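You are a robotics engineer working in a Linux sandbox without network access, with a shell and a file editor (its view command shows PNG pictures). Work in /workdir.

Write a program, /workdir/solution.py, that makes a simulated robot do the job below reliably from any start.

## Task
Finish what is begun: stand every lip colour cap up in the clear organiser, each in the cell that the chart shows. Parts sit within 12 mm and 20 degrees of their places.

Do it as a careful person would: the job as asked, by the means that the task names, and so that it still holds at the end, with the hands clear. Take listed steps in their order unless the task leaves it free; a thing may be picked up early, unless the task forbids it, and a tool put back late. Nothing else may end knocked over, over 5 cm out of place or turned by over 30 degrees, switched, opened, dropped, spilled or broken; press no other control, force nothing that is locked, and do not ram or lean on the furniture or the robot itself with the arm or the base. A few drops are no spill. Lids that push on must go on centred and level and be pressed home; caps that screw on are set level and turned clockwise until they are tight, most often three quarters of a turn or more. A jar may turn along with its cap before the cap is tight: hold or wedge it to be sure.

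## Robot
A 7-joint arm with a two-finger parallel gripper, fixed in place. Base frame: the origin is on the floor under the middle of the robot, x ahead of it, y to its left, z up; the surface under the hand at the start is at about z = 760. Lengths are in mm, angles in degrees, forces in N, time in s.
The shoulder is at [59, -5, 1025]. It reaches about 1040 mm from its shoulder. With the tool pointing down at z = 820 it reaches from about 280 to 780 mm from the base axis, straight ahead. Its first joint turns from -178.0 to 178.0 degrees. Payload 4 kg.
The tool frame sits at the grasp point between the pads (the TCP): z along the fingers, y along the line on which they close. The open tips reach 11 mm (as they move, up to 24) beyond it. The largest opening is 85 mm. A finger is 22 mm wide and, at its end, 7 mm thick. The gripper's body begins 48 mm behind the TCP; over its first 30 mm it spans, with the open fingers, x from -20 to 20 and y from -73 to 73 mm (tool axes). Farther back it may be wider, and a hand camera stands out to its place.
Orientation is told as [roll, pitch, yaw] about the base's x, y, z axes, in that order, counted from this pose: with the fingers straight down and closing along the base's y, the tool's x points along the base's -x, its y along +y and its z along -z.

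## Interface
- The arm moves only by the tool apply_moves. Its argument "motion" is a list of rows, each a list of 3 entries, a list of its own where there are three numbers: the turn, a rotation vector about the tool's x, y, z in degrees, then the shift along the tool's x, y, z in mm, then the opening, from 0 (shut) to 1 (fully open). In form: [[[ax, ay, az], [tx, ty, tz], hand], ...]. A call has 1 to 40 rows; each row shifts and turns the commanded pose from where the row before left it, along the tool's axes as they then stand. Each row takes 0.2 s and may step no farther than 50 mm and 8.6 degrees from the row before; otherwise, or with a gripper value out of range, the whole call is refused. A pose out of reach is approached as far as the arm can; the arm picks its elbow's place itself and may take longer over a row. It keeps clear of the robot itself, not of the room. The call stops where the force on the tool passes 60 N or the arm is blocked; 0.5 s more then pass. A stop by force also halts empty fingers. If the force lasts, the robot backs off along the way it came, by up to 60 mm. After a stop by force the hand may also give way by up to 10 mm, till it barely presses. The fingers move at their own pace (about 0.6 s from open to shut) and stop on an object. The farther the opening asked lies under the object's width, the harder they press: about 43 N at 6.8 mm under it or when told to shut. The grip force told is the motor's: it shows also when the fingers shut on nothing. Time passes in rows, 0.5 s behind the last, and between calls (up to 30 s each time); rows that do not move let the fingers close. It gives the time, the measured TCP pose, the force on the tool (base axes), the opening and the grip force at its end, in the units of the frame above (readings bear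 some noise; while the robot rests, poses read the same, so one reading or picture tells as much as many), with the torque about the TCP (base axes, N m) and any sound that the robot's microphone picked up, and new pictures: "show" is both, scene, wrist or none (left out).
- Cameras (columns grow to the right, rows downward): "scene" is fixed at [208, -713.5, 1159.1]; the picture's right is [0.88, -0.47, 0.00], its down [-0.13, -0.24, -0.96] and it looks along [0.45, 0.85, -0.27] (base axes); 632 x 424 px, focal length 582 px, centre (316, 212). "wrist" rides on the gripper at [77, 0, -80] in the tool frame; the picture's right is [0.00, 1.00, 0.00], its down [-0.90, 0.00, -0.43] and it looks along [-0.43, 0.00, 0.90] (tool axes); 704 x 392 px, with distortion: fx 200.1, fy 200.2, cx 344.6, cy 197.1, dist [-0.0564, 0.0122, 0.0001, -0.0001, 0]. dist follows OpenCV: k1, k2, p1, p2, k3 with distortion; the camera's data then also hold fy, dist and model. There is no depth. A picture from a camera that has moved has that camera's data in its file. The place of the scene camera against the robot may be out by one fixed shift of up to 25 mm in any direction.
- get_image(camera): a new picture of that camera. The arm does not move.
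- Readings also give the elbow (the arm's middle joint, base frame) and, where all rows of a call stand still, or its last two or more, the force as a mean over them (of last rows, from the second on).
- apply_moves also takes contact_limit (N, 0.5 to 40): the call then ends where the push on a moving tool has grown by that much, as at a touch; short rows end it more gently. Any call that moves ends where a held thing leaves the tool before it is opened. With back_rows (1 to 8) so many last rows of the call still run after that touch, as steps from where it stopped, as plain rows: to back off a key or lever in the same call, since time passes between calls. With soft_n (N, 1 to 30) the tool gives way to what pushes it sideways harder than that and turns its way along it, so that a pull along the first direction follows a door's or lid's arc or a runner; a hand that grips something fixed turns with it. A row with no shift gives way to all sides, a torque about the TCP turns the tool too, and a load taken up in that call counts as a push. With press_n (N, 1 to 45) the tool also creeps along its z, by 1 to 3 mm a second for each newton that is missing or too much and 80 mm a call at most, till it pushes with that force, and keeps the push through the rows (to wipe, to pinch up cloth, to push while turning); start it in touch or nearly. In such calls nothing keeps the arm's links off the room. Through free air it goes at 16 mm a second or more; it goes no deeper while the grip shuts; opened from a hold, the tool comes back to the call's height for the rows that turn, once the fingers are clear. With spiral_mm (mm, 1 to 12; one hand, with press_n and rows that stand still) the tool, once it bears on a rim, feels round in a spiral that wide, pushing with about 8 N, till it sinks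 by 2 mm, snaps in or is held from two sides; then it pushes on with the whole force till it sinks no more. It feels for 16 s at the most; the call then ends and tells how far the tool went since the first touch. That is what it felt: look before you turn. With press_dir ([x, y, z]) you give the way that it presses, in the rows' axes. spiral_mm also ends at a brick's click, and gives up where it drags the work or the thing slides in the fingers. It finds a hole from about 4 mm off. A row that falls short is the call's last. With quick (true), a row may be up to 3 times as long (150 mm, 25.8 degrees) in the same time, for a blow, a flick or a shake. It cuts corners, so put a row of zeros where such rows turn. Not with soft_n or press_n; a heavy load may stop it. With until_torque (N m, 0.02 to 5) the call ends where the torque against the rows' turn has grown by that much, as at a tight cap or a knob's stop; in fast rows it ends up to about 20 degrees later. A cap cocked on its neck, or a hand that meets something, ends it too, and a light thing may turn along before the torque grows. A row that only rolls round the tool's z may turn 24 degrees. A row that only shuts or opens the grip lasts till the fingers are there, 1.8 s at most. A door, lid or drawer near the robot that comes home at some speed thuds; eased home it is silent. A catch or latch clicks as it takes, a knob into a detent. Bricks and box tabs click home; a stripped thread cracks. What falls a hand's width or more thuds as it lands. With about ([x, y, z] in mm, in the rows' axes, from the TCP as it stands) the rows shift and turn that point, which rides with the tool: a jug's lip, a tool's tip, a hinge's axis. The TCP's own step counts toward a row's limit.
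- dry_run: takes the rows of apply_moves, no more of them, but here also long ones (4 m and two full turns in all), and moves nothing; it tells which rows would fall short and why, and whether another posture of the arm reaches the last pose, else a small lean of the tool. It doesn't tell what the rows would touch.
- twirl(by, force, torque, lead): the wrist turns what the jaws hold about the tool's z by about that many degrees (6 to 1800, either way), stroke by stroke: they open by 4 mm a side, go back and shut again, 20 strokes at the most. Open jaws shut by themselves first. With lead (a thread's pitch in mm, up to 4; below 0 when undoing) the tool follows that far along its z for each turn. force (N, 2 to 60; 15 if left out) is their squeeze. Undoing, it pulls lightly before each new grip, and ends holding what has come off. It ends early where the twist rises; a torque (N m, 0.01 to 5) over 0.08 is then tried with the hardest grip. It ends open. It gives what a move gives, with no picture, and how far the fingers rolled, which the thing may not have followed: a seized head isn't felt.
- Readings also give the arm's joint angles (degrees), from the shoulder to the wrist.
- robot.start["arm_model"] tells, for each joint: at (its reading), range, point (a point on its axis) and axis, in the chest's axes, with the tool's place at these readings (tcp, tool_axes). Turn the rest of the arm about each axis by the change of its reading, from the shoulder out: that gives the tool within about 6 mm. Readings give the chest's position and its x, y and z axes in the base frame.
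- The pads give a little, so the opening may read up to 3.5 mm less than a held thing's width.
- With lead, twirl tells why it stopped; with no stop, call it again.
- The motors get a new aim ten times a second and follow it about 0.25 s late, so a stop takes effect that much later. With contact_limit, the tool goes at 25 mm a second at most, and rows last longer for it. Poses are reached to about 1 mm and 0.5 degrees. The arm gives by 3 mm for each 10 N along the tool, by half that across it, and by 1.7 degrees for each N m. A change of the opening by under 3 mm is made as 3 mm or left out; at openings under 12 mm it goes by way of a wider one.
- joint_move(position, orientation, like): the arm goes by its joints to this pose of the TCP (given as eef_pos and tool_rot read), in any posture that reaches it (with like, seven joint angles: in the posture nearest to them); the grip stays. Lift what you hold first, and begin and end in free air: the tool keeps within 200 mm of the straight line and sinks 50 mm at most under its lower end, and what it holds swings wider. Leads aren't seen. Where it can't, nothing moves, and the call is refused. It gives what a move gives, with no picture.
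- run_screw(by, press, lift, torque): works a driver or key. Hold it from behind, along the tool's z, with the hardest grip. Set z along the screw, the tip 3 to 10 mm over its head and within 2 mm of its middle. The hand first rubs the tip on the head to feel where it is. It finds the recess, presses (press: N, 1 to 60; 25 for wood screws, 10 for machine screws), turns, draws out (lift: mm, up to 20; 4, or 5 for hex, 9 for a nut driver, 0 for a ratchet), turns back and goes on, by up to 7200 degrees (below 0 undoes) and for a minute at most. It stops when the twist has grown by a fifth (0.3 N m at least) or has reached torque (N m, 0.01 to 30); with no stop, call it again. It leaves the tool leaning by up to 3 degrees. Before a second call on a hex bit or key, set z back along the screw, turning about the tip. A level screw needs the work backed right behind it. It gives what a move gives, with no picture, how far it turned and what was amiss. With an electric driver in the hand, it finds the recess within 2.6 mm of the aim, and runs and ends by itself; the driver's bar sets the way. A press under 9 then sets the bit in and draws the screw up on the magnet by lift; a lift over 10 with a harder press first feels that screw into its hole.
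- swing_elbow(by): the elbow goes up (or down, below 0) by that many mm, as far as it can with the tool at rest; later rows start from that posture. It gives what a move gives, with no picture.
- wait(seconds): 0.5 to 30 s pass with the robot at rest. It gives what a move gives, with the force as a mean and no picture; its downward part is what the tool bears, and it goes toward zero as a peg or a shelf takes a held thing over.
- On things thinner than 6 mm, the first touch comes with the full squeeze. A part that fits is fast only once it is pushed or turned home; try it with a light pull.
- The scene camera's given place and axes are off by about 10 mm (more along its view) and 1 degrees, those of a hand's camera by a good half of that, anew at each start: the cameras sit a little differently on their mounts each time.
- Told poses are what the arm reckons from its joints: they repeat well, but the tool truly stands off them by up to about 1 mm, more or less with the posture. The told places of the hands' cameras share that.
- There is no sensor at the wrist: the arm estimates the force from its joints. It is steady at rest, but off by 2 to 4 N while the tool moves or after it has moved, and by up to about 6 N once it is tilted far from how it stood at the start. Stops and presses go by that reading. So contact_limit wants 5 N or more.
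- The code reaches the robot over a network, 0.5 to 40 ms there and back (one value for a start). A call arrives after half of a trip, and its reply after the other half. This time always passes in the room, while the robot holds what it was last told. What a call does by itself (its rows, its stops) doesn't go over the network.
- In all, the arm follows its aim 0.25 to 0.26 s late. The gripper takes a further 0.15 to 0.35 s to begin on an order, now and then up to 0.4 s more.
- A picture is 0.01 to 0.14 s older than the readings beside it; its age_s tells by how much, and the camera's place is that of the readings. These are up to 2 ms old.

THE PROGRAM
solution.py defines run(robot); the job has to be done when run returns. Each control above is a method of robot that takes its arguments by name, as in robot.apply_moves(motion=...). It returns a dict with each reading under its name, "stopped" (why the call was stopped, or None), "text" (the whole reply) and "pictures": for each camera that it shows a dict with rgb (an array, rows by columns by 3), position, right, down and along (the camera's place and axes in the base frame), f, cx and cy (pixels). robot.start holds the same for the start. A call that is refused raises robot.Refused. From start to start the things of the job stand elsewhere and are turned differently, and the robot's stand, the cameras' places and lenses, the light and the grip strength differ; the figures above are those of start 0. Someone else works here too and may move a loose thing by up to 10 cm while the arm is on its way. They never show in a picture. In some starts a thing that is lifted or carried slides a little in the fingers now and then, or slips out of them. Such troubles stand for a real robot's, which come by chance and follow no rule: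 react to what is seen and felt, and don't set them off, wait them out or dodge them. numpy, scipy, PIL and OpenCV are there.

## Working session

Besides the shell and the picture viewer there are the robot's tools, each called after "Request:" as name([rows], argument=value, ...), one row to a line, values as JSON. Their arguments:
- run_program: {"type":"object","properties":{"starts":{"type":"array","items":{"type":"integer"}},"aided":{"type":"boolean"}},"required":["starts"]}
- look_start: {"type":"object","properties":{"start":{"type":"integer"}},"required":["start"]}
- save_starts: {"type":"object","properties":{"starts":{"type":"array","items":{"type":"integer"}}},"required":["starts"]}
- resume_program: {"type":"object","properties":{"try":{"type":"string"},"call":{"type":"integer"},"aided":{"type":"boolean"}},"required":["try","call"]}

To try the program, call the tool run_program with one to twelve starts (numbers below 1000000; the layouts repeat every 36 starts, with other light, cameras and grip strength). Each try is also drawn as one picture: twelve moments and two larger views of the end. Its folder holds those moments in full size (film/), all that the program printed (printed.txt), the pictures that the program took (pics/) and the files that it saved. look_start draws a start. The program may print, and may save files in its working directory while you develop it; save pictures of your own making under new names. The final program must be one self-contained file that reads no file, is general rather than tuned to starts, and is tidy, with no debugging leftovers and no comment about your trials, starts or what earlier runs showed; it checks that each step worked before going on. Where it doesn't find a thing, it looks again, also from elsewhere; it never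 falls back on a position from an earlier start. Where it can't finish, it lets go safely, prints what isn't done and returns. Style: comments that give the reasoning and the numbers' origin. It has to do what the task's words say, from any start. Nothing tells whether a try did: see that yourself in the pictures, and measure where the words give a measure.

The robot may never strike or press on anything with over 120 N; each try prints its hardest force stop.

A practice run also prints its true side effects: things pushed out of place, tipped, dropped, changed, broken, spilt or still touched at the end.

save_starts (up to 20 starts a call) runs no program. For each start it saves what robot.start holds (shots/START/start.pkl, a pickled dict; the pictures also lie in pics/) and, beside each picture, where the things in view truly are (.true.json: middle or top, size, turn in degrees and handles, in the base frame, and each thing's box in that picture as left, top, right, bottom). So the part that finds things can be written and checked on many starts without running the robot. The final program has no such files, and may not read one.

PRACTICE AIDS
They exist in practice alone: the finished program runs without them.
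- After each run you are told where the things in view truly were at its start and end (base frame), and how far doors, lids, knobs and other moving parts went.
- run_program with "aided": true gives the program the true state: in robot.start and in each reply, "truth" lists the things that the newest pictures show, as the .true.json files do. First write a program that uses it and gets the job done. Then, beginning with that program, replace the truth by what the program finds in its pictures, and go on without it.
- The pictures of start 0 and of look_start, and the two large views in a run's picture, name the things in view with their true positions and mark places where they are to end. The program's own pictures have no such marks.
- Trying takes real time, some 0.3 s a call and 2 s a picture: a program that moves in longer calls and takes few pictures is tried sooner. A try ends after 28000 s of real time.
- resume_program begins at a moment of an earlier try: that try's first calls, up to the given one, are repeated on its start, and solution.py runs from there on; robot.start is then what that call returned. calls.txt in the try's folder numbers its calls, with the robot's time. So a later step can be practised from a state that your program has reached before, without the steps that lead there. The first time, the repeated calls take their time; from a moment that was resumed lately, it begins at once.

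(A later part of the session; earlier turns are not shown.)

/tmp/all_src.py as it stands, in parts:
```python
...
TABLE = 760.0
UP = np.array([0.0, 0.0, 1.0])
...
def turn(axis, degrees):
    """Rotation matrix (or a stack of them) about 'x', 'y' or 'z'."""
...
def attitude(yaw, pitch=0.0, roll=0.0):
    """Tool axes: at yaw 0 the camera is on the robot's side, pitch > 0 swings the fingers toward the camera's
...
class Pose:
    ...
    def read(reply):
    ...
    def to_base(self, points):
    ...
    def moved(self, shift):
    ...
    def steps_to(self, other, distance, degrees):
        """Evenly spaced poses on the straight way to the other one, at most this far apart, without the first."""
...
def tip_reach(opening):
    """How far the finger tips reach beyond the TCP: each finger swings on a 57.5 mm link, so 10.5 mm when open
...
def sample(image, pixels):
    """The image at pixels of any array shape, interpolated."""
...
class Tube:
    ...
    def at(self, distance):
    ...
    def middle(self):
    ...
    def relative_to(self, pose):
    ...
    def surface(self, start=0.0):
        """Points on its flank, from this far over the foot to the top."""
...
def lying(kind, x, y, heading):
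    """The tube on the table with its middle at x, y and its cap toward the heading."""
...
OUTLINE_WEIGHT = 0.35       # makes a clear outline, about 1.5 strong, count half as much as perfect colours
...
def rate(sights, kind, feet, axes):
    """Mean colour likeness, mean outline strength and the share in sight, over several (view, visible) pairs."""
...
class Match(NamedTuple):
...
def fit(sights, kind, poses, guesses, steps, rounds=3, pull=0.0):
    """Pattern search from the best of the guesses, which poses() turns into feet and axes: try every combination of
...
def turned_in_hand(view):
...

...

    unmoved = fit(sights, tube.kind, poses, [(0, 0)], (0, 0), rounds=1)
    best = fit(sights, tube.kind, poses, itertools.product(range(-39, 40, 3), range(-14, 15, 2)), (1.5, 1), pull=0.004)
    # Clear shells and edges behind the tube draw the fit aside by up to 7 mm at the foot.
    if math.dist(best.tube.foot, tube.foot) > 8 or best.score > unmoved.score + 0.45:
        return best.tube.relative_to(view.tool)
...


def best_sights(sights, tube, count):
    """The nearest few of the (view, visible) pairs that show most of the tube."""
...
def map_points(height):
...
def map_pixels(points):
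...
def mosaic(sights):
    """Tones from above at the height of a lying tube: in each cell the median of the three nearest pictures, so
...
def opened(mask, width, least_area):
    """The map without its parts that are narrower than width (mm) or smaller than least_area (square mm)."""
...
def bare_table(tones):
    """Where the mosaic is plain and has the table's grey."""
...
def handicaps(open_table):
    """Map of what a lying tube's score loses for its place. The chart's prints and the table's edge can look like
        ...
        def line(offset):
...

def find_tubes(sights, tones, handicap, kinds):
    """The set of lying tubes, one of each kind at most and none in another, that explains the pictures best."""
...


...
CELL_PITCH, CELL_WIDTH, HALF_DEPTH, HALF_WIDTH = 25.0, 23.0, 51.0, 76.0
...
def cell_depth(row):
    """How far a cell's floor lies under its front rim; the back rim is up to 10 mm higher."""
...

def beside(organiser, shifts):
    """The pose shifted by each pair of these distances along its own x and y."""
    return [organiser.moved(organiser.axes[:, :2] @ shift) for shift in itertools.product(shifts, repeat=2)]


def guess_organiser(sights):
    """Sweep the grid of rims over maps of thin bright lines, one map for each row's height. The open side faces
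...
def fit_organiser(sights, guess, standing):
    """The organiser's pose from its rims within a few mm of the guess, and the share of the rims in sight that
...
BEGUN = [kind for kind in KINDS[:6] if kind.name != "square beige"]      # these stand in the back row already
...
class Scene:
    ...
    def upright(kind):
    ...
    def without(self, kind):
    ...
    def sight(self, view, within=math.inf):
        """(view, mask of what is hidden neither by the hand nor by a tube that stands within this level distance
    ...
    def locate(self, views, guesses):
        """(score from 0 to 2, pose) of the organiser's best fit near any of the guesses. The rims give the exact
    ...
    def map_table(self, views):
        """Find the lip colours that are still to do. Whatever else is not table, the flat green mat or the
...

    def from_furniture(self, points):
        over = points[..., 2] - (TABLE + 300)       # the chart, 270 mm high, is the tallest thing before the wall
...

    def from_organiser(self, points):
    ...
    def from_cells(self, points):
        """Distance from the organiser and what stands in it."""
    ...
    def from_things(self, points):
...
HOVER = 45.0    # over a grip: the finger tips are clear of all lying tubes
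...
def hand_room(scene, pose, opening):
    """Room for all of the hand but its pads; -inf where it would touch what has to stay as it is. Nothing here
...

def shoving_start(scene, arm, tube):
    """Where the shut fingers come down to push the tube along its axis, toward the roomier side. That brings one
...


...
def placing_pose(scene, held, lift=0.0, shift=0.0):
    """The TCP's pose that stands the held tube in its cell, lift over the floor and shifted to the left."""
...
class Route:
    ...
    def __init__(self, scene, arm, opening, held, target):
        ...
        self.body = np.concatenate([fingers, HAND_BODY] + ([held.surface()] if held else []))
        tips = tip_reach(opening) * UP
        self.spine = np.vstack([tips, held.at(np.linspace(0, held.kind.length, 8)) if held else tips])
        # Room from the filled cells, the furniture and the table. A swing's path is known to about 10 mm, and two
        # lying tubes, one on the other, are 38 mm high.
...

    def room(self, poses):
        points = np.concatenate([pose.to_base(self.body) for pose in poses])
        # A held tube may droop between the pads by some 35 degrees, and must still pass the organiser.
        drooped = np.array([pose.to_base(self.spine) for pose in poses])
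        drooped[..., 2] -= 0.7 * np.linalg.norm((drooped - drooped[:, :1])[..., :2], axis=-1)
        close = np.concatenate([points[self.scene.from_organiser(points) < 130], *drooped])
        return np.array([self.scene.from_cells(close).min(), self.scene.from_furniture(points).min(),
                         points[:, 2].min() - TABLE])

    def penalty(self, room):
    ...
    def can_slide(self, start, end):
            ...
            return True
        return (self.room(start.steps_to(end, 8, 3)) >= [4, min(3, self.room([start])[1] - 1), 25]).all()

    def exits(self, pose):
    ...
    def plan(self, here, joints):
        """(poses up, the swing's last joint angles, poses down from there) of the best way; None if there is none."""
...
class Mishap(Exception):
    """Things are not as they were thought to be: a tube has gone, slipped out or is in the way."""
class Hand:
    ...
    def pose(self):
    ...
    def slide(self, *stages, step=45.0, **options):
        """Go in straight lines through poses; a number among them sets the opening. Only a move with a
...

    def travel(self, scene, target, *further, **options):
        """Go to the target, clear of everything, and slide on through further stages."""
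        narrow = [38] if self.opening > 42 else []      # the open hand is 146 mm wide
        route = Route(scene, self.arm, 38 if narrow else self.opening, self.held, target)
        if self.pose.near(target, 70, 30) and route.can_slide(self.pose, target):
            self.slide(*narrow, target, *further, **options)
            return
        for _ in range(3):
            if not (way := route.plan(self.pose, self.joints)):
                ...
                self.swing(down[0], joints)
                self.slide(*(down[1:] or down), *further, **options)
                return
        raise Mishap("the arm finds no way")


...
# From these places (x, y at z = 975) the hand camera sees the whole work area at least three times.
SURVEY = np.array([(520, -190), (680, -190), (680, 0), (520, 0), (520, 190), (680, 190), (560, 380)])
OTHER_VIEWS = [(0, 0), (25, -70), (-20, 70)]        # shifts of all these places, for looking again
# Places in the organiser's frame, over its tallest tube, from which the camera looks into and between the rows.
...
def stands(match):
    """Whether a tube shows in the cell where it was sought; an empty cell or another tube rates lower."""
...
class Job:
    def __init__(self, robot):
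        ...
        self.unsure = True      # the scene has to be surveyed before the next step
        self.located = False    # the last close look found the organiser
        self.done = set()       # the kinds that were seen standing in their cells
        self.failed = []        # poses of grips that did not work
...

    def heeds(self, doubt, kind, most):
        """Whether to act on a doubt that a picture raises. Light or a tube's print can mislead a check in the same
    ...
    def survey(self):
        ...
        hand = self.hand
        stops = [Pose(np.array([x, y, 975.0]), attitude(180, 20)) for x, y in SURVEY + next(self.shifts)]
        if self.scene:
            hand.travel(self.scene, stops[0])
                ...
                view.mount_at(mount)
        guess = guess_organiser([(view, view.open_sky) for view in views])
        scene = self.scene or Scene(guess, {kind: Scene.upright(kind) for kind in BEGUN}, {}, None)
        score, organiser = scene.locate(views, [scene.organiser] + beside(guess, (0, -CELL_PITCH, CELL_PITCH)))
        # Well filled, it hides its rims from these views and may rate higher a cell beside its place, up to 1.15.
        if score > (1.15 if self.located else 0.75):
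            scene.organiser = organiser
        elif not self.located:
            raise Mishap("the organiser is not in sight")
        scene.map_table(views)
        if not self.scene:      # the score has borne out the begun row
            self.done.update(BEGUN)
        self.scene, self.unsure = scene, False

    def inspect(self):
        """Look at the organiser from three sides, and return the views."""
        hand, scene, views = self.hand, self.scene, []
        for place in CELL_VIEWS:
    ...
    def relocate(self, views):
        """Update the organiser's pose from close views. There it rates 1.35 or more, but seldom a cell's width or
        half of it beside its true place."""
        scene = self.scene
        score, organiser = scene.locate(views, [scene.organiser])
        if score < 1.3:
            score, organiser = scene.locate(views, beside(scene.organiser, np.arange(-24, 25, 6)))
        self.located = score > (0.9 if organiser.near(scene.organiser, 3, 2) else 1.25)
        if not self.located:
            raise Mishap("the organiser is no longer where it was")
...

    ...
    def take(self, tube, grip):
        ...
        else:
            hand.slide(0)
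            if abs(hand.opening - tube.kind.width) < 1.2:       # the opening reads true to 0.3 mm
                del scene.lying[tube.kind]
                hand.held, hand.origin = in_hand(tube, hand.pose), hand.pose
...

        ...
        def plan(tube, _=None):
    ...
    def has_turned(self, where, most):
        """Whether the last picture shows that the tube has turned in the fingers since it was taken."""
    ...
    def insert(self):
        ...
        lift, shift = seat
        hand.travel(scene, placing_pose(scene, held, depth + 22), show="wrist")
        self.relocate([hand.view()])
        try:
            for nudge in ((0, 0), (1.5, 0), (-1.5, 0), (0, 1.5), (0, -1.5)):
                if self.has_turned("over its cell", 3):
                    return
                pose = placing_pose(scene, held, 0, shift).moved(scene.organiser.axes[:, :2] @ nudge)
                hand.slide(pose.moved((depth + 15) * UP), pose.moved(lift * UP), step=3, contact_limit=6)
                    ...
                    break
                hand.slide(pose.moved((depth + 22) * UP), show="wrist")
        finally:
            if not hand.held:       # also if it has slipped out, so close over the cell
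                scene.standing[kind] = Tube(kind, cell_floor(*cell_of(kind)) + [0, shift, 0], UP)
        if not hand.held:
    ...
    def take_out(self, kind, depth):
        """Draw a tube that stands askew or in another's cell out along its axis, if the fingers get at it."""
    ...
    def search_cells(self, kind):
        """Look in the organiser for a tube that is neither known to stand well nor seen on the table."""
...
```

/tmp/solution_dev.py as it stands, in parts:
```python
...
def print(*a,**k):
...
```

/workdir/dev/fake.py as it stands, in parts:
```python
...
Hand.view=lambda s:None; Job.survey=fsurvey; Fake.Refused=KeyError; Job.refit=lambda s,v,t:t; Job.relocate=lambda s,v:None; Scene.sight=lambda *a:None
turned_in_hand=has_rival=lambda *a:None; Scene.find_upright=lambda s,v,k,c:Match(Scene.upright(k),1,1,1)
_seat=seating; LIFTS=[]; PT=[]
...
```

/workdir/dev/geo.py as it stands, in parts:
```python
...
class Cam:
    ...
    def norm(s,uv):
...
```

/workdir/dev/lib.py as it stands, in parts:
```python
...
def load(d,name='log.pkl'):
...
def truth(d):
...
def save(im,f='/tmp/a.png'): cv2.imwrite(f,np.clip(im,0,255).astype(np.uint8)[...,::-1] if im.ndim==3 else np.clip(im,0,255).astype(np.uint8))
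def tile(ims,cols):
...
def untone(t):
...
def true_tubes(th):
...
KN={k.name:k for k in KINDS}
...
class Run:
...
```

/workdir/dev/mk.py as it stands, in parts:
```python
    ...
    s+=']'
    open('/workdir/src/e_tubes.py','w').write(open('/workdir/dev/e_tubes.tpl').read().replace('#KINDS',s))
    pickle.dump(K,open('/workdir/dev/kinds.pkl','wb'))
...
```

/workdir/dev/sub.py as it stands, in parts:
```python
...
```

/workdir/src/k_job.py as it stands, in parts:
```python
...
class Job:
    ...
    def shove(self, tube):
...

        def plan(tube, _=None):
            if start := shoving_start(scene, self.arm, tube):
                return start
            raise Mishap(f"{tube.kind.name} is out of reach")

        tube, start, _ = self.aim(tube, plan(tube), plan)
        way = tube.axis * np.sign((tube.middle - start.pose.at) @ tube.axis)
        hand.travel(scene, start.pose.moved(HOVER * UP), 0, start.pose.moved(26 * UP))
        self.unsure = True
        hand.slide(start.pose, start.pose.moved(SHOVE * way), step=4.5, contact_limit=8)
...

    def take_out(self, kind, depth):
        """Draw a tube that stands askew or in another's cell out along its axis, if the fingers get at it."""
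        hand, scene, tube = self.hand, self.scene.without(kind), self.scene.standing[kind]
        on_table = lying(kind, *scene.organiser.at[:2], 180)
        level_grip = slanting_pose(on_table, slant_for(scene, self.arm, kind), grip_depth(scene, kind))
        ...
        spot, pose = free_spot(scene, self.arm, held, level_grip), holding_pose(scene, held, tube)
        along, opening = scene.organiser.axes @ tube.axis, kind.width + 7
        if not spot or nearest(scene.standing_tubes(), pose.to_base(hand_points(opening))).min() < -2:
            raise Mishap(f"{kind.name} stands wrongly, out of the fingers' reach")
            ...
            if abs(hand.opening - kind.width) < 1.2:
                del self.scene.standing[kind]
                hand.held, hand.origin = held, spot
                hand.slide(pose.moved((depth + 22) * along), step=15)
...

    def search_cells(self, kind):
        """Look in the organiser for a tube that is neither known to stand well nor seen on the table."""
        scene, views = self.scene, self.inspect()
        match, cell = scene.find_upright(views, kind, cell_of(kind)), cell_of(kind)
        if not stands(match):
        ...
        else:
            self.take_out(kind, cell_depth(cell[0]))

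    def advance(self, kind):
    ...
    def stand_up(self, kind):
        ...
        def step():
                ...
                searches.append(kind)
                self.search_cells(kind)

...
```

```bash
cd /workdir; cp -r src /tmp/src_022; cp dev/e_tubes.tpl /tmp/e_022.tpl; cat > /tmp/ed.py <<'E'
exec(open('/workdir/dev/sub.py').read())
T='/workdir/dev/e_tubes.tpl'
# 1 flick
sub('h','''def shoving_start(''','''def turned_aside(scene, tube, pose, grip):
    """The pose, turned a little about the finger tips if the shutting fingers then swing the tube away from its
    neighbours rather than into them. One that is struck may roll off the table."""
    others, tips = scene.without(tube.kind), pose.to_base(tip_reach(tube.kind.width) * UP)
    levers = tube.surface() - tips

    def crowding(twist):
        return np.maximum(5 - others.from_things(tips + levers @ twist.T), 0) @ np.linalg.norm(levers, axis=1)

    twist = min(turn("z", [0, 2, -2, 4, -4]), key=crowding)
    turned = Pose(tips + twist @ (pose.at - tips), twist @ pose.axes)
    return turned if hand_room(others, turned, grip.opening) > min(grip.room, 0) - 1 else pose


def shoving_start(''')
sub('k','''            hand.slide(0)
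            if abs(hand.opening - tube.kind.width) < 1.2:       # the opening reads true to 0.3 mm
''','''            hand.slide(turned_aside(scene, tube, hand.pose, grip), 0)
            above = hand.pose.moved(HOVER * UP)
            if abs(hand.opening - tube.kind.width) < 1.2:       # the opening reads true to 0.3 mm
''')
# 2 near views, 4 relocation
sub('k','''SURVEY = np.array([(520, -190), (680, -190), (680, 0), (520, 0), (520, 190), (680, 190), (560, 380)])
''','''SURVEY = [(520, -190), (680, -190), (680, 0), (520, 0), (520, 190), (680, 190), (560, 380)]
FRONT_EDGE = [(375, 330), (375, 150), (375, -30), (375, -210)]      # for tubes that have rolled toward the robot
''')
sub('k','''        stops = [Pose(np.array([x, y, 975.0]), attitude(180, 20)) for x, y in SURVEY + next(self.shifts)]
''','''        places = np.add(SURVEY + FRONT_EDGE if self.scene else SURVEY, next(self.shifts))
        stops = [Pose(np.array([x, y, 975.0]), attitude(180, 20)) for x, y in places]
''')
sub('k','''        guess = guess_organiser([(view, view.open_sky) for view in views])
        scene = self.scene or Scene(guess, {kind: Scene.upright(kind) for kind in BEGUN}, {}, None)
        score, organiser = scene.locate(views, [scene.organiser] + beside(guess, (0, -CELL_PITCH, CELL_PITCH)))
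        # Well filled, it hides its rims from these views and may rate higher a cell beside its place, up to 1.15.
        if score > (1.15 if self.located else 0.75):
            scene.organiser = organiser
        elif not self.located:
            raise Mishap("the organiser is not in sight")
        scene.map_table(views)
        if not self.scene:      # the score has borne out the begun row
            self.done.update(BEGUN)
        self.scene, self.unsure = scene, False
''','''        guess = guess_organiser([(view, view.open_sky) for view in views])
        scene = self.scene or Scene(guess, {kind: Scene.upright(kind) for kind in BEGUN}, {}, None)
        score, organiser = scene.locate(views, [scene.organiser] + beside(guess, (0, -CELL_PITCH, CELL_PITCH)))
        # The chart's grid rates up to 0.8. The organiser rates 1.35 or more while it is nearly empty; well filled,
        # it hides its rims from these views and may rate higher a cell beside its place, up to 1.15.
        if score > (1.15 if self.located else 0.95):
            scene.organiser = organiser
        elif not self.scene:
            raise Mishap("the organiser is not in sight")
        if not self.scene:      # the score has borne out the begun row
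            self.done.update(BEGUN)
        elif not self.located:
            self.inspect()
        scene.map_table(views)
        self.scene, self.views, self.unsure = scene, views, False
''')
sub('k','''        self.located = False    # the last close look found the organiser
''','''        self.views = []         # of the last survey
        self.located = False    # the last close look found the organiser
''')
sub('k','''        """Update the organiser's pose from close views. There it rates 1.35 or more, but seldom a cell's width or
        half of it beside its true place."""
        scene = self.scene
        score, organiser = scene.locate(views, [scene.organiser])
        if score < 1.3:
            score, organiser = scene.locate(views, beside(scene.organiser, np.arange(-24, 25, 6)))
        self.located = score > (0.9 if organiser.near(scene.organiser, 3, 2) else 1.25)
''','''        """Update the organiser's pose from close views. It may also rate well a cell's width or half of it beside
        its true place, so a move is believed only at the rating that is usual for so many tubes in it."""
        scene = self.scene
        score, organiser = scene.locate(views, [scene.organiser])
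        if score < 1.3:
            score, organiser = scene.locate(views, beside(scene.organiser, np.arange(-36, 37, 6), (0, -5, 5)))
        self.located = score > (0.9 if organiser.near(scene.organiser, 3, 2) else 1.35 - 0.012 * len(scene.standing))
''')
sub('f','''def beside(organiser, shifts):
    """The pose shifted by each pair of these distances along its own x and y."""
    return [organiser.moved(organiser.axes[:, :2] @ shift) for shift in itertools.product(shifts, repeat=2)]
''','''def beside(organiser, shifts, twists=(0,)):
    """The pose shifted by each pair of these distances along its own x and y, and turned by each of the twists."""
    return [Pose(organiser.to_base(np.array([x, y, 0])), turn("z", twist) @ organiser.axes)
            for x, y, twist in itertools.product(shifts, shifts, twists)]
''')
# 3 droop
sub(T,'''    unmoved = fit(sights, tube.kind, poses, [(0, 0)], (0, 0), rounds=1)
''','''    unmoved = fit(sights, tube.kind, poses, [(0, 0)], (0, 0), rounds=1)
    if unmoved.score < 0.5:     # it rates 0.6 or more if it is there, so it has drooped out of sight behind its cap
        return fit(sights, tube.kind, poses, [(-45, 0)], (0, 0), rounds=1).tube.relative_to(view.tool)
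''')
sub('i','''        tips = tip_reach(opening) * UP
        self.spine = np.vstack([tips, held.at(np.linspace(0, held.kind.length, 8)) if held else tips])
''','''        # A held tube may turn between the pads, by some 50 degrees, and must still pass the organiser.
        pads = (tip_reach(opening) - 8) * UP
        levers = held.surface()[::3] - pads if held else np.zeros((0, 3))
        self.drooped = pads + np.concatenate(levers @ turn("y", [-50, -25, 25, 50]))
''')
sub('i','''    def room(self, poses):
        points = np.concatenate([pose.to_base(self.body) for pose in poses])
        # A held tube may droop between the pads by some 35 degrees, and must still pass the organiser.
        drooped = np.array([pose.to_base(self.spine) for pose in poses])
        drooped[..., 2] -= 0.7 * np.linalg.norm((drooped - drooped[:, :1])[..., :2], axis=-1)
        close = np.concatenate([points[self.scene.from_organiser(points) < 130], *drooped])
        return np.array([self.scene.from_cells(close).min(), self.scene.from_furniture(points).min(),
                         points[:, 2].min() - TABLE])
''','''    def room(self, poses, droop=True):
        points = np.concatenate([pose.to_base(self.body) for pose in poses])
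        close = np.concatenate([points[self.scene.from_organiser(points) < 130],
                                *(pose.to_base(self.drooped) for pose in poses if droop)])
        return np.array([self.scene.from_cells(close).min(initial=30), self.scene.from_furniture(points).min(),
                         points[:, 2].min() - TABLE])
''')
sub('i','''        return (self.room(start.steps_to(end, 8, 3)) >= [4, min(3, self.room([start])[1] - 1), 25]).all()
''','''        return (self.room(start.steps_to(end, 8, 3), droop=False) >= [4, min(3, self.room([start])[1] - 1), 25]).all()
''')
sub('j','''    def travel(self, scene, target, *further, **options):
        """Go to the target, clear of everything, and slide on through further stages."""
''','''    def approach(self, scene, target):
        """Go, clear of everything, to where slides lead on to the target, and return their stages."""
''')
sub('j','''            self.slide(*narrow, target, *further, **options)
            return
''','''            return [*narrow, target]
''')
sub('j','''                self.slide(*(down[1:] or down), *further, **options)
                return
        raise Mishap("the arm finds no way")
''','''                return down[1:] or down
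        raise Mishap("the arm finds no way")

    def travel(self, scene, target, *further, **options):
        """Go to the target and slide on through further stages."""
        self.slide(*self.approach(scene, target), *further, **options)
''')
sub('k','''        hand.travel(scene, placing_pose(scene, held, depth + 22), show="wrist")
        self.relocate([hand.view()])
        try:
            for nudge in ((0, 0), (1.5, 0), (-1.5, 0), (0, 1.5), (0, -1.5)):
                if self.has_turned("over its cell", 3):
                    return
''','''        stages = hand.approach(scene, placing_pose(scene, held, depth + 22))
        hand.slide(hand.pose, show="wrist")
        if self.has_turned("on its way", 3):
            return
        hand.slide(*stages, show="wrist")
        self.relocate([hand.view()])
        try:
            for nudge in ((0, 0), (1.5, 0), (-1.5, 0), (0, 1.5), (0, -1.5)):
''')
sub('k','''                hand.slide(pose.moved((depth + 22) * UP), show="wrist")
''','''                hand.slide(pose.moved((depth + 22) * UP), show="wrist")
                if self.has_turned("over its cell", 2):
                    return
''')
# 5 on end
sub(T,'''def find_tubes(''','''def find_on_end(sights, kind, places):
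    """The best match for a tube that stands on the table, on either end, near one of the places (x, y)."""
    matches = []
    for way in (1, -1):
        def poses(guesses, way=way):
            heights = np.full(len(guesses), TABLE + (way < 0) * kind.length)
            return np.c_[guesses, heights], np.outer(np.full(len(guesses), way), UP)

        colour, outline, share = rate(sights, kind, *poses(places))
        for place in places[np.argsort(-(colour + OUTLINE_WEIGHT * outline) * np.minimum(share, 2))[:10]]:
            near = best_sights(sights, Tube(kind, np.r_[place, TABLE], UP), 3)
            matches.append(fit(near, kind, poses, [place], (2, 2)))
    return max(matches, key=lambda match: match.score * min(match.share, 2))


def find_tubes(''')
sub('g','''    def from_furniture(self, points):''','''    def find_stray(self, views, kind):
        """The best match for a tube of this kind that has fallen and come to stand on the table."""
        sights = [self.sight(view) for view in views]
        bare, points = bare_table(mosaic(sights)), map_points(TABLE + 8)
        possible = ~bare & (handicaps(opened(bare, 18, 2000)) == 0) & (self.from_things(points) > 6)
        return find_on_end(sights, kind, points[::3, ::3, :2][possible[::3, ::3]])

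    def from_furniture(self, points):''')
E
python /tmp/ed.py; python dev/mk.py; cat > /tmp/t.py <<'E'
exec(open('/workdir/dev/lib.py').read())
R=Run('021_start169')
sv=[i for i,n,a,r in R.ev if n=='Job.survey']; print(sv)
for end in sv[3:]:
    idx=[j for j in R.pics if j<=end][-7:]; V=[R.view(j) for j in idx]; S=R.scene(min(end+1,len(R.log)-1))
    th=[t for t in R.log[end]['truth'] if 'peach' in t['name']]
    for name in ['peach, lemon','black lipstick','all purple']:
        t=time.time(); m=S.find_stray(V,KN[name]); print(end,name,m.tube.foot,m.tube.axis,np.round([m.score,m.colour,m.outline,m.share],2),'%.1fs'%(time.time()-t),th and (th[0]['centre'],th[0]['tilt']))
E
OMP_NUM_THREADS=1 python /tmp/t.py
```

```text
[8, 89, 122, 517, 559, 590, 608, 627, 646, 664, 785, 820, 1018, 1037, 1056, 1074]
517 peach, lemon [681.5  48.  760. ] [0. 0. 1.] [0.76 0.38 1.08 3.17] 2.2s ([648.0, 311.0, 769.0], 90)
517 black lipstick [678.5  72.5 760. ] [0. 0. 1.] [1.02 0.43 1.68 3.17] 2.0s ([648.0, 311.0, 769.0], 90)
517 all purple [712.   22.5 760. ] [0. 0. 1.] [0.86 0.47 1.11 3.12] 2.4s ([648.0, 311.0, 769.0], 90)
559 peach, lemon [680.5  47.5 760. ] [0. 0. 1.] [0.71 0.34 1.06 3.17] 2.0s ([647.0, 295.0, 769.0], 90)
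559 black lipstick [679.  73. 760.] [0. 0. 1.] [0.97 0.44 1.5  3.17] 2.1s ([647.0, 295.0, 769.0], 90)
559 all purple [712.   24.5 760. ] [0. 0. 1.] [0.78 0.42 1.03 3.12] 2.3s ([647.0, 295.0, 769.0], 90)
590 peach, lemon [594.5 261.5 760. ] [0. 0. 1.] [0.96 0.62 0.96 3.17] 1.5s ([595.0, 262.0, 785.0], 0)
590 black lipstick [594.5 261.5 760. ] [0. 0. 1.] [0.38 0.08 0.85 3.17] 1.4s ([595.0, 262.0, 785.0], 0)
590 all purple [797.5  -7.5 861. ] [-0. -0. -1.] [0.44 0.18 0.72 2.01] 1.5s ([595.0, 262.0, 785.0], 0)
608 peach, lemon [594.5 262.  760. ] [0. 0. 1.] [0.97 0.61 1.03 3.17] 1.5s ([595.0, 262.0, 785.0], 0)
608 black lipstick [595.  261.5 760. ] [0. 0. 1.] [0.4  0.07 0.93 3.17] 1.3s ([595.0, 262.0, 785.0], 0)
608 all purple [594.5 261.  760. ] [0. 0. 1.] [0.42 0.15 0.8  3.12] 1.5s ([595.0, 262.0, 785.0], 0)
627 peach, lemon [594.5 261.5 760. ] [0. 0. 1.] [0.94 0.6  0.94 3.17] 1.4s ([595.0, 262.0, 785.0], 0)
627 black lipstick [594.5 262.  760. ] [0. 0. 1.] [0.39 0.09 0.85 3.17] 1.3s ([595.0, 262.0, 785.0], 0)
627 all purple [594.5 261.  760. ] [0. 0. 1.] [0.41 0.15 0.75 3.12] 1.5s ([595.0, 262.0, 785.0], 0)
646 peach, lemon [594.5 261.5 760. ] [0. 0. 1.] [0.96 0.62 0.97 3.17] 1.4s ([595.0, 262.0, 785.0], 0)
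646 black lipstick [594.5 261.5 760. ] [0. 0. 1.] [0.38 0.08 0.87 3.17] 1.2s ([595.0, 262.0, 785.0], 0)
646 all purple [797.5  23.  760. ] [0. 0. 1.] [0.45 0.13 0.92 1.89] 1.4s ([595.0, 262.0, 785.0], 0)
664 peach, lemon [594.5 262.5 760. ] [0. 0. 1.] [0.96 0.61 1.01 3.17] 1.3s ([595.0, 262.0, 785.0], 0)
664 black lipstick [794.   52.5 760. ] [0. 0. 1.] [0.42 0.08 0.97 2.14] 1.3s ([595.0, 262.0, 785.0], 0)
664 all purple [796.   54.5 861. ] [-0. -0. -1.] [0.42 0.12 0.88 2.58] 1.5s ([595.0, 262.0, 785.0], 0)
785 peach, lemon [594.5 261.5 760. ] [0. 0. 1.] [0.94 0.6  0.95 3.17] 1.3s ([595.0, 262.0, 785.0], 0)
785 black lipstick [820. -19. 760.] [0. 0. 1.] [0.42 0.06 1.05 2.39] 1.2s ([595.0, 262.0, 785.0], 0)
785 all purple [808. -31. 760.] [0. 0. 1.] [0.44 0.13 0.88 2.07] 1.4s ([595.0, 262.0, 785.0], 0)
820 peach, lemon [594.5 261.5 760. ] [0. 0. 1.] [0.96 0.63 0.96 3.17] 1.3s ([595.0, 262.0, 785.0], 0)
820 black lipstick [594.5 261.  760. ] [0. 0. 1.] [0.39 0.08 0.88 3.17] 1.2s ([595.0, 262.0, 785.0], 0)
820 all purple [808.   25.5 760. ] [0. 0. 1.] [0.48 0.14 0.98 2.42] 1.4s ([595.0, 262.0, 785.0], 0)
1018 peach, lemon [594.5 262.  760. ] [0. 0. 1.] [0.97 0.61 1.02 3.17] 1.3s ([595.0, 262.0, 785.0], 0)
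1018 black lipstick [595.  261.5 760. ] [0. 0. 1.] [0.4  0.07 0.93 3.17] 1.1s ([595.0, 262.0, 785.0], 0)
1018 all purple [594.5 261.5 760. ] [0. 0. 1.] [0.42 0.14 0.79 3.12] 1.4s ([595.0, 262.0, 785.0], 0)
1037 peach, lemon [594.5 261.5 760. ] [0. 0. 1.] [0.93 0.6  0.95 3.17] 1.1s ([595.0, 262.0, 785.0], 0)
1037 black lipstick [594.5 262.  760. ] [0. 0. 1.] [0.39 0.09 0.87 3.17] 1.1s ([595.0, 262.0, 785.0], 0)
1037 all purple [808.  -25.5 760. ] [0. 0. 1.] [0.45 0.15 0.86 2.05] 1.2s ([595.0, 262.0, 785.0], 0)
1056 peach, lemon [594.5 261.5 760. ] [0. 0. 1.] [0.98 0.64 0.96 3.17] 1.2s ([595.0, 262.0, 785.0], 0)
1056 black lipstick [804.5   7.  760. ] [0. 0. 1.] [0.39 0.08 0.86 2.18] 1.1s ([595.0, 262.0, 785.0], 0)
1056 all purple [804.   27.5 760. ] [0. 0. 1.] [0.46 0.13 0.96 2.11] 1.3s ([595.0, 262.0, 785.0], 0)
1074 peach, lemon [594.5 262.  760. ] [0. 0. 1.] [0.96 0.6  1.02 3.17] 1.2s ([595.0, 262.0, 785.0], 0)
1074 black lipstick [594.5 261.5 760. ] [0. 0. 1.] [0.4  0.07 0.93 3.17] 1.2s ([595.0, 262.0, 785.0], 0)
1074 all purple [594.  261.5 760. ] [0. 0. 1.] [0.42 0.14 0.79 3.12] 1.4s ([595.0, 262.0, 785.0], 0)
```

```bash
cd /workdir; cat > /tmp/ed.py <<'E'
exec(open('/workdir/dev/sub.py').read())
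sub('k','''            score, organiser = scene.locate(views, beside(scene.organiser, np.arange(-36, 37, 6), (0, -5, 5)))
''','''            twists = (0, -5, 5) if score < 0.9 else (0,)
            score, organiser = scene.locate(views, beside(scene.organiser, np.arange(-36, 37, 6), twists))
''')
sub('k','''        def plan(tube, _=None):
            if start := shoving_start(scene, self.arm, tube):
                return start
            raise Mishap(f"{tube.kind.name} is out of reach")

        tube, start, _ = self.aim(tube, plan(tube), plan)
''','''        def plan(tube, _=None):
            return shoving_start(scene, self.arm, tube)

        if start := plan(tube):
            tube, start, _ = self.aim(tube, start, plan)
        if not start:       # what the hand can't get at may be a mere likeness, so the tube is sought elsewhere
            del scene.lying[tube.kind]
            return
''')
sub('k','''    def take_out(self, kind, depth):
        """Draw a tube that stands askew or in another's cell out along its axis, if the fingers get at it."""
        hand, scene, tube = self.hand, self.scene.without(kind), self.scene.standing[kind]
''','''    def take_out(self, tube, depth):
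        """Draw a tube (in the organiser's frame) that stands askew or in a wrong place up along its axis, if the
        fingers get at it."""
        hand, kind, scene = self.hand, tube.kind, self.scene.without(tube.kind)
''')
sub('k','''        along, opening = scene.organiser.axes @ tube.axis, kind.width + 7
''','''        along, opening = scene.organiser.axes @ tube.axis, kind.width + (7 if depth else 20)
''')
sub('k','''                del self.scene.standing[kind]
''','''                self.scene.standing.pop(kind, None)
''')
sub('k','''    def search_cells(self, kind):
        """Look in the organiser for a tube that is neither known to stand well nor seen on the table."""
        scene, views = self.scene, self.inspect()
''','''    def search(self, kind):
        """Look for a tube that is neither known to stand well nor seen lying: on end on the table, then in its own
        cell, then in the empty ones."""
        scene = self.scene
        if kind not in scene.standing:
            stray = scene.find_stray(self.views, kind)
            if stands(stray) and stray.colour > 0.5 and self.heeds("on end", kind, 2):
                self.unsure = True      # it may stand on its cap
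                self.take_out(Tube(kind, np.r_[stray.tube.foot[:2], TABLE], UP).relative_to(scene.organiser), 0)
                return
        views = self.inspect()
''')
sub('k','''            self.take_out(kind, cell_depth(cell[0]))
''','''            self.take_out(scene.standing[kind], cell_depth(cell[0]))
''')
sub('k','self.search_cells(kind)','self.search(kind)')
sub('g','''        return find_on_end(sights, kind, points[::3, ::3, :2][possible[::3, ::3]])
''','''        possible[0, 0] = True
        return find_on_end(sights, kind, points[::3, ::3, :2][possible[::3, ::3]])
''')
E
python /tmp/ed.py; cat dev/evalfind.py | head -30; (OMP_NUM_THREADS=1 python dev/evalfind.py 0 2 > /tmp/ef0.txt 2>&1 &  OMP_NUM_THREADS=1 python dev/evalfind.py 1 2 > /tmp/ef1.txt 2>&1; wait); tail -n 20 /tmp/ef0.txt /tmp/ef1.txt | cut -c1-200
```

```text
exec(open('/workdir/dev/lib.py').read())
out={}
for d in (OLD+SURVEYS)[int(sys.argv[1])::int(sys.argv[2])]:
    V,m,L=load(d); T=true_tubes(truth(d)); sights=[(v,v.open_sky) for v in V]; t0=time.time()
    S=Scene(fit_organiser(sights,guess_organiser(sights),[Scene.upright(k) for k in BEGUN])[0],{k:Scene.upright(k) for k in BEGUN},{},None)
    sights=[S.sight(v) for v in V]; tones=mosaic(sights); want=[k for k in KINDS if k not in BEGUN]
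    S.map_table(V); F=list(S.lying.values()); msg=''; E=[]; lo=(9,'');mg=(9,'')
    for t in F:
        near=best_sights(sights,t,3); c,o,s=[x[0] for x in rate(near,t.kind,t.foot[None],t.axis[None])]; lo=min(lo,(round(float(c),2),t.kind.name))
        r=fit_lying(near,Tube(t.kind,t.top,-t.axis)); mg=min(mg,(round(float(c+.35*o-r[1]-.35*r[2]),3),t.kind.name))
        if t.kind.name in T:
            f,h=T[t.kind.name]; mid=f+level(h)*t.kind.length/2; e=[(t.middle-mid)@level(h),(t.middle-mid)@level(h+90),wrap(bearing(t.axis)-h)]
            if np.abs(e).max()>3: msg+=f' {t.kind.name} {np.array(e)}'
            else: E.append(e)
    print(d[14:],len(F),'%.1fs'%(time.time()-t0),np.sqrt(np.mean(np.square(E),0)),lo,mg,[k.name for k in want if k not in S.lying],msg,flush=True)
    out[d]=dict(tubes=[(t.kind.name,t.foot,t.axis) for t in F],org=(S.organiser.at,S.organiser.axes),furn=S.furniture,tones=tones.astype(np.float16),start={k:L[0][k] for k in('arm_model','chest position')})
pickle.dump(out,open(f'/workdir/dev/found{sys.argv[1]}.pkl','wb'))
==> /tmp/ef0.txt <==
004_start0 19 14.8s [0.38 0.75 0.58] (0.82, 'short, black cap') (0.038, 'black lipstick') [] 
005_start1 19 14.3s [0.44 0.46 0.5 ] (0.8, 'long, black cap') (0.083, 'slim white, crusted') []  short, black cap [-0.06 -3.48  0.2 ]
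005_start19 19 15.3s [0.97 0.98 0.9 ] (0.77, 'short, black cap') (0.064, 'slim white, crusted') [] 
005_start26 19 14.6s [0.44 0.9  0.99] (0.53, 'brown, gold cap') (0.067, 'cream, crusted') [] 
010_start13 19 15.5s [0.61 0.88 0.87] (0.7, 'brown, gold cap') (0.034, 'black lipstick') [] 
011_start43 19 13.9s [0.95 1.43 0.7 ] (0.78, 'long, black cap') (0.078, 'slim white, crusted') [] 
011_start50 19 12.1s [0.53 0.6  0.56] (0.77, 'long, black cap') (0.052, 'slim white, crusted') [] 
011_start64 19 11.4s [0.49 0.54 0.48] (0.71, 'brown, gold cap') (0.078, 'slim white, crusted') [] 
011_start69 19 12.3s [0.9  0.77 0.57] (0.71, 'dark red, grey cap') (0.07, 'slim white, crusted') []  short, black cap [-1.06 -3.85 -0.8 ]
011_start72 19 11.5s [0.7  1.02 0.9 ] (0.73, 'dark red, grey cap') (0.037, 'black lipstick') [] 

==> /tmp/ef1.txt <==
004_start4 19 14.5s [0.97 0.87 0.83] (0.74, 'short, black cap') (0.06, 'slim white, crusted') [] 
005_start18 19 13.6s [0.48 0.89 0.73] (0.75, 'brown, gold cap') (0.067, 'slim white, crusted') [] 
005_start20 19 16.4s [0.53 0.91 0.63] (0.81, 'long, black cap') (0.049, 'cream, crusted') []  cream, crusted [0.22 4.59 0.6 ]
005_start6 16 13.7s [0.47 0.48 0.68] (0.76, 'long, all pink') (0.027, 'slim white, crusted') ['short, black cap', 'dark red, grey cap', 'mauve, pink cap']  slim white, crusted [   7.59 -473.35  -58.6 
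011_start38 19 15.5s [0.49 0.79 0.9 ] (0.79, 'short, black cap') (0.051, 'slim white, crusted') [] 
011_start47 19 13.9s [0.47 0.87 0.81] (0.77, 'short, black cap') (0.072, 'slim white, crusted') [] 
011_start51 19 12.4s [0.94 0.97 0.58] (0.78, 'short, black cap') (0.071, 'coral and pink') [] 
011_start66 19 11.7s [0.99 1.25 0.81] (0.72, 'brown, gold cap') (0.07, 'cream, crusted') [] 
011_start70 19 11.6s [0.36 0.55 0.67] (0.69, 'brown, gold cap') (0.068, 'slim white, crusted') [] 
```

```bash
cd /workdir; cat > /tmp/t.py <<'E'
exec(open('/workdir/dev/lib.py').read())
d='/workdir/runs/005_start6'; V,m,L=load(d); print([v.tool.at.round() for v in V]); 
for n,(f,h) in true_tubes(truth(d)).items(): print(n,f.round(),round(h))
E
python /tmp/t.py; cat dev/evalsurvey.py | head -30; sed -i 's/^turned_in_hand=has_rival/turned_in_hand=has_rival/' dev/fake.py; (OMP_NUM_THREADS=1 python dev/fake.py 13 69 > /tmp/f0.txt 2>&1 & OMP_NUM_THREADS=1 python dev/evalsurvey.py 0 '020_start114' 7 > /tmp/f1.txt 2>&1; wait); cut -c1-300 /tmp/f0.txt /tmp/f1.txt
```

```text
[array([ 560.,  100., 1001.]), array([519., 200., 990.]), array([660., 169., 970.]), array([661.,   0., 970.]), array([ 660., -170.,  970.]), array([ 520., -170.,  970.]), array([520.,   0., 970.])]
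black lipstick [565.  -2. 770.] -76
pale pink, lemon [633. -96. 769.] 166
lilac cap, no lemon [ 549. -217.  769.] 91
peach, lemon [ 697. -252.  769.] -13
square pink lipstick [ 580. -286.  771.] -5
brown, gold cap [ 690. -306.  768.] -2
cream, crusted [708. 127. 768.] 171
red, silver cap [ 651. -197.  768.] 114
all purple [ 710. -111.  768.] 104
coral and pink [608.  -1. 768.] -71
flowers on the cap [615. -79. 767.] 106
red stripes [ 639. -212.  769.] 114
slim white, crusted [720. 107. 766.] 172
long, all pink [ 747. -153.  768.] 15
short, black cap [699.  72. 768.] 173
# every survey of the logged runs: compare found tubes with the truth
exec(open('/workdir/dev/lib.py').read())
runs=sorted(glob.glob('/workdir/runs/'+sys.argv[2]))[int(sys.argv[1])::2]; n=bad=0
for d in runs:
    try: R=Run(d)
    except Exception: continue
    ends=[i for i,nm,a,r in R.ev if nm=='Job.survey' and 'belief' in R.log[min(i+1,len(R.log)-1)]][:int(sys.argv[3])]
    for i in ends:
        idx=[p for p in R.pics if p<=i]; idx=[p for p in idx[-10:] if R.log[p].get('belief',{'ctx':['Job.survey']})['ctx'][-1:]==['Job.survey'] and i-p<20]
        V=[R.view(j) for j in idx]; S=R.scene(i+1); T={}
        for j in idx: T.update(R.true_lying(j))
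        t0=time.time(); S.map_table(V); out=[]
        for k in S.to_do():
            f=S.lying.get(k); n+=1
            if f is None: out.append(k.name+' MISSING')
            elif k in T and (math.dist(f.middle,T[k].middle)>8 or f.axis@T[k].axis<.97): out.append('%s %s vs %s %.1f'%(k.name,f.middle[:2].round(),T[k].middle[:2].round(),f.axis@T[k].axis))
            elif S.from_furniture(f.middle)<10: out.append(k.name+' in furniture %s'%f.middle[:2].round())
        bad+=len(out)
        if out: print(d[-12:],i,'%.0fs'%(time.time()-t0),out,flush=True)
print(n,bad)
Traceback (most recent call last):
  File "/workdir/dev/fake.py", line 41, in <module>
    t0=time.time(); R=Fake(arm,F[d]['start']); J=Job(R); R.job=J; J.scene=S; LIFTS.clear(); PT.clear(); J.work()
                                                                                                        ~~~~~~^^
  File "/tmp/all_src.py", line 1854, in work
    self.stand_up(kind)
    ~~~~~~~~~~~~~^^^^^^
  File "/tmp/all_src.py", line 1840, in stand_up
    self.attempt(step)
    ~~~~~~~~~~~~^^^^^^
  File "/tmp/all_src.py", line 1820, in attempt
    self.survey()
    ~~~~~~~~~~~^^
  File "/workdir/dev/fake.py", line 28, in fsurvey
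    for x,y in SURVEY[[0,-1]]: s.hand.travel(s.scene,Pose(np.array([x,y,975.]),attitude(180,20)),85)
               ~~~~~~^^^^^^^^
TypeError: list indices must be integers or slices, not list
020_start114 8 9s ['dark red, grey cap MISSING']
020_start114 87 10s ['cream, crusted [683. 252.] vs [715. 248.] -1.0']
020_start114 300 6s ['cream, crusted [683. 251.] vs [715. 248.] -1.0']
53 3
```

```bash
cd /workdir; sed -i 's/SURVEY\[\[0,-1\]\]/(SURVEY[0],SURVEY[-1])/' dev/fake.py; (OMP_NUM_THREADS=1 python dev/fake.py 13 69 > /tmp/f0.txt 2>&1 &) ; cat > /tmp/t.py <<'E'
exec(open('/workdir/dev/lib.py').read())
ims=[]
V,m,L=load('/workdir/runs/005_start6'); sights=[(v,v.open_sky) for v in V]
S=Scene(fit_organiser(sights,guess_organiser(sights),[Scene.upright(k) for k in BEGUN])[0],{k:Scene.upright(k) for k in BEGUN},{},None)
R=Run('020_start114'); S2=R.scene(9); V2=[R.view(j) for j in R.pics[:7]]
print({k.name:t.middle.round() for k,t in S2.lying.items()})
for S,V in ((S,V),(S2,V2)):
    sights=[S.sight(v) for v in V]; tones=mosaic(sights); pts=map_points(TABLE+8)
    h=handicaps(opened(bare_table(tones),18,2000)|(S.from_organiser(pts)<28))
    im=untone(tones)*150; im[...,2]+=h*200*(h<1); im[h==1]*=.5
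    S.map_table(V)
    im=np.ascontiguousarray(im.clip(0,255).astype(np.uint8))
    for t in S.lying.values(): cv2.line(im,tuple(map_pixels(t.foot).round().astype(int).tolist()),tuple(map_pixels(t.top).round().astype(int).tolist()),(0,255,0),1)
    ims.append(im[::-1,::-1][:400])
save(tile(ims,1))
E
OMP_NUM_THREADS=1 python /tmp/t.py
```

```text
{'square beige': array([ 753., -208.,  766.]), 'slim white, crusted': array([669., 114., 766.]), 'long, all pink': array([ 799., -140.,  768.]), 'short, black cap': array([655.,  78., 768.]), 'long, black cap': array([673.,  92., 768.]), 'dark red, grey cap': array([662.,  43., 768.]), 'mauve, pink cap': array([645.,  61., 767.]), 'cream, crusted': array([667., 133., 768.]), 'red, silver cap': array([ 630., -151.,  768.]), 'all purple': array([697., -62., 768.]), 'coral and pink': array([622., -44., 768.]), 'flowers on the cap': array([601., -36., 767.]), 'red stripes': array([ 622., -176.,  769.]), 'black lipstick': array([572., -37., 770.]), 'pale pink, lemon': array([599., -88., 769.]), 'lilac cap, no lemon': array([ 548., -181.,  769.]), 'peach, lemon': array([ 732., -261.,  769.]), 'square pink lipstick': array([ 617., -289.,  770.]), 'brown, gold cap': array([ 728., -308.,  768.])}
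```

View /tmp/a.png

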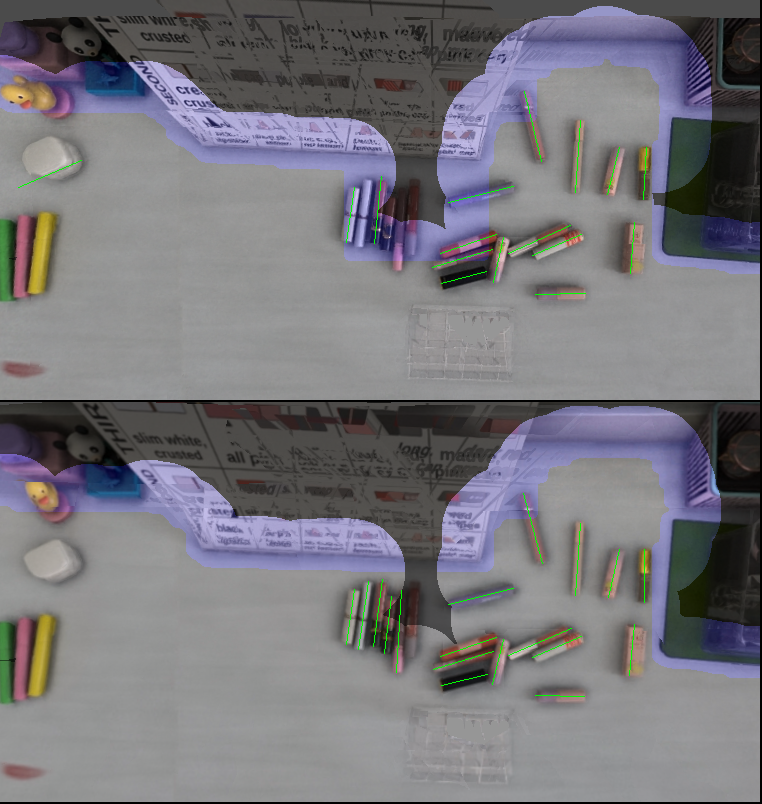

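```bash
cd /workdir; cat /tmp/f0.txt; diff /tmp/src_021/g_scene.py src/g_scene.py; diff /tmp/e_021.tpl dev/e_tubes.tpl | head -120
```

```text
78,80d77
<         region = distance_transform_edt(~wide_open) * MAP_CELL < 70     # half of the widest heap
<         found = find_tubes(sights, tones, region, self.to_do())
<         self.lying = {tube.kind: tube for tube in found}
81a79,80
>         found = find_tubes(sights, tones, handicaps(wide_open), self.to_do())
>         self.lying = {tube.kind: tube for tube in found}
85a85,92
> 
>     def find_stray(self, views, kind):
>         """The best match for a tube of this kind that has fallen and come to stand on the table."""
>         sights = [self.sight(view) for view in views]
>         bare, points = bare_table(mosaic(sights)), map_points(TABLE + 8)
>         possible = ~bare & (handicaps(opened(bare, 18, 2000)) == 0) & (self.from_things(points) > 6)
>         possible[0, 0] = True
>         return find_on_end(sights, kind, points[::3, ::3, :2][possible[::3, ::3]])
246a247,248
>     if unmoved.score < 0.5:     # it rates 0.6 or more if it is there, so it has drooped out of sight behind its cap
>         return fit(sights, tube.kind, poses, [(-45, 0)], (0, 0), rounds=1).tube.relative_to(view.tool)
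268c270
< MAP_CORNER, MAP_CELL, MAP_SHAPE = np.array([300.0, -480.0]), 1.5, (460, 760)       # x to 990, y to 660
---
> MAP_CORNER, MAP_CELL, MAP_SHAPE = np.array([156.0, -480.0]), 1.5, (556, 760)       # x to 990, y to 660
312c314,325
< def guesses_for(kinds, tones, region, count):
---
> def handicaps(open_table):
>     """Map of what a lying tube's score loses for its place. The chart's prints and the table's edge can look like
>     tubes, so whatever is not table and is larger than any heap (160 by 200 mm) is doubtful up to 10 mm outside it."""
>     size = round(160 / MAP_CELL), round(200 / MAP_CELL)
>     padded = np.pad(~open_table, 100, constant_values=True).astype(np.uint8)
>     large = cv2.morphologyEx(padded, cv2.MORPH_OPEN, np.ones(size, np.uint8))[100:-100, 100:-100]
>     doubtful = distance_transform_edt(large == 0) * MAP_CELL < 10
>     void = distance_transform_edt(~open_table) * MAP_CELL > 70      # half of the widest heap
>     return np.where(void, 1, 0.25 * doubtful).astype(np.float32)
> 
> 
> def guesses_for(kinds, tones, handicap, count):
317c330
<     busy &= region
---
>     busy &= handicap < 1
341c354
<         scores = 1 / (1 + misfit / 6) + OUTLINE_WEIGHT * outline
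---
>         scores = 1 / (1 + misfit / 6) + OUTLINE_WEIGHT * outline - handicap.ravel()[cells, None]
355c368,383
< def find_tubes(sights, tones, region, kinds):
---
> def find_on_end(sights, kind, places):
>     """The best match for a tube that stands on the table, on either end, near one of the places (x, y)."""
>     matches = []
>     for way in (1, -1):
>         def poses(guesses, way=way):
>             heights = np.full(len(guesses), TABLE + (way < 0) * kind.length)
>             return np.c_[guesses, heights], np.outer(np.full(len(guesses), way), UP)
> 
>         colour, outline, share = rate(sights, kind, *poses(places))
>         for place in places[np.argsort(-(colour + OUTLINE_WEIGHT * outline) * np.minimum(share, 2))[:10]]:
>             near = best_sights(sights, Tube(kind, np.r_[place, TABLE], UP), 3)
>             matches.append(fit(near, kind, poses, [place], (2, 2)))
>     return max(matches, key=lambda match: match.score * min(match.share, 2))
> 
> 
> def find_tubes(sights, tones, handicap, kinds):
358c386
<     for guess in guesses_for(kinds, tones, region, 6) if kinds else ():
---
>     for guess in guesses_for(kinds, tones, handicap, 6) if kinds else ():
364a393
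>         worth -= sample(handicap, map_pixels(tube.surface())).mean()
```

```bash
cd /workdir; cat /tmp/f0.txt; cat > /tmp/cachet.py <<'E'
exec(open('/workdir/dev/lib.py').read())
out={}
for d in sorted(glob.glob('/workdir/runs/02[01]_*')):
    R=Run(d); ends=[i for i,nm,a,r in R.ev if nm=='Job.survey' and 'belief' in R.log[min(i+1,len(R.log)-1)]][:2]
    for i in ends:
        idx=[p for p in R.pics if p<=i][-7:]; V=[R.view(j) for j in idx]; S=R.scene(i+1)
        out[d[-12:],i]=(mosaic([S.sight(v) for v in V]).astype(np.float16),(S.organiser.at,S.organiser.axes),[(t.kind.name,t.foot,t.axis) for t in S.lying.values()])
F={**pickle.load(open('/workdir/dev/found0.pkl','rb')),**pickle.load(open('/workdir/dev/found1.pkl','rb'))}
for d,f in F.items(): out[d[-12:],0]=(f['tones'],f['org'],f['tubes'])
pickle.dump(out,open('/tmp/tones.pkl','wb')); print(len(out))
E
OMP_NUM_THREADS=1 python /tmp/cachet.py; cat /tmp/f0.txt
cat > /tmp/t.py <<'E'
exec(open('/workdir/dev/lib.py').read())
C=pickle.load(open('/tmp/tones.pkl','rb')); pts=map_points(TABLE+8)
for (w,a) in ((18,2000),(9,4000),(6,4000),(3,6000)):
    bad=[]; area=[]
    for key,(tones,org,tubes) in C.items():
        tones=tones.astype(np.float32); S=Scene(Pose(*org),{},{},None)
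        h=handicaps(opened(bare_table(tones),w,a)|(S.from_organiser(pts)<28))
        for n,f,ax in tubes:
            t=Tube(KN[n],f,ax); v=sample(h,map_pixels(t.surface())).mean()
            if v>0.1: bad.append((key[0][-3:],key[1],n[:6],t.middle[:2].round().astype(int).tolist(),round(float(v),2)))
        area.append((h[400:]>0).mean())
    print(w,a,len(bad),np.mean(area).round(3),bad[:40],'\n')
E
OMP_NUM_THREADS=1 python /tmp/t.py
```

```text
Traceback (most recent call last):
  File "/tmp/cachet.py", line 4, in <module>
    R=Run(d); ends=[i for i,nm,a,r in R.ev if nm=='Job.survey' and 'belief' in R.log[min(i+1,len(R.log)-1)]][:2]
  File "<string>", line 47, in __init__
StopIteration
Traceback (most recent call last):
  File "/tmp/t.py", line 2, in <module>
    C=pickle.load(open('/tmp/tones.pkl','rb')); pts=map_points(TABLE+8)
                  ~~~~^^^^^^^^^^^^^^^^^^^^^^^
FileNotFoundError: [Errno 2] No such file or directory: '/tmp/tones.pkl'
```

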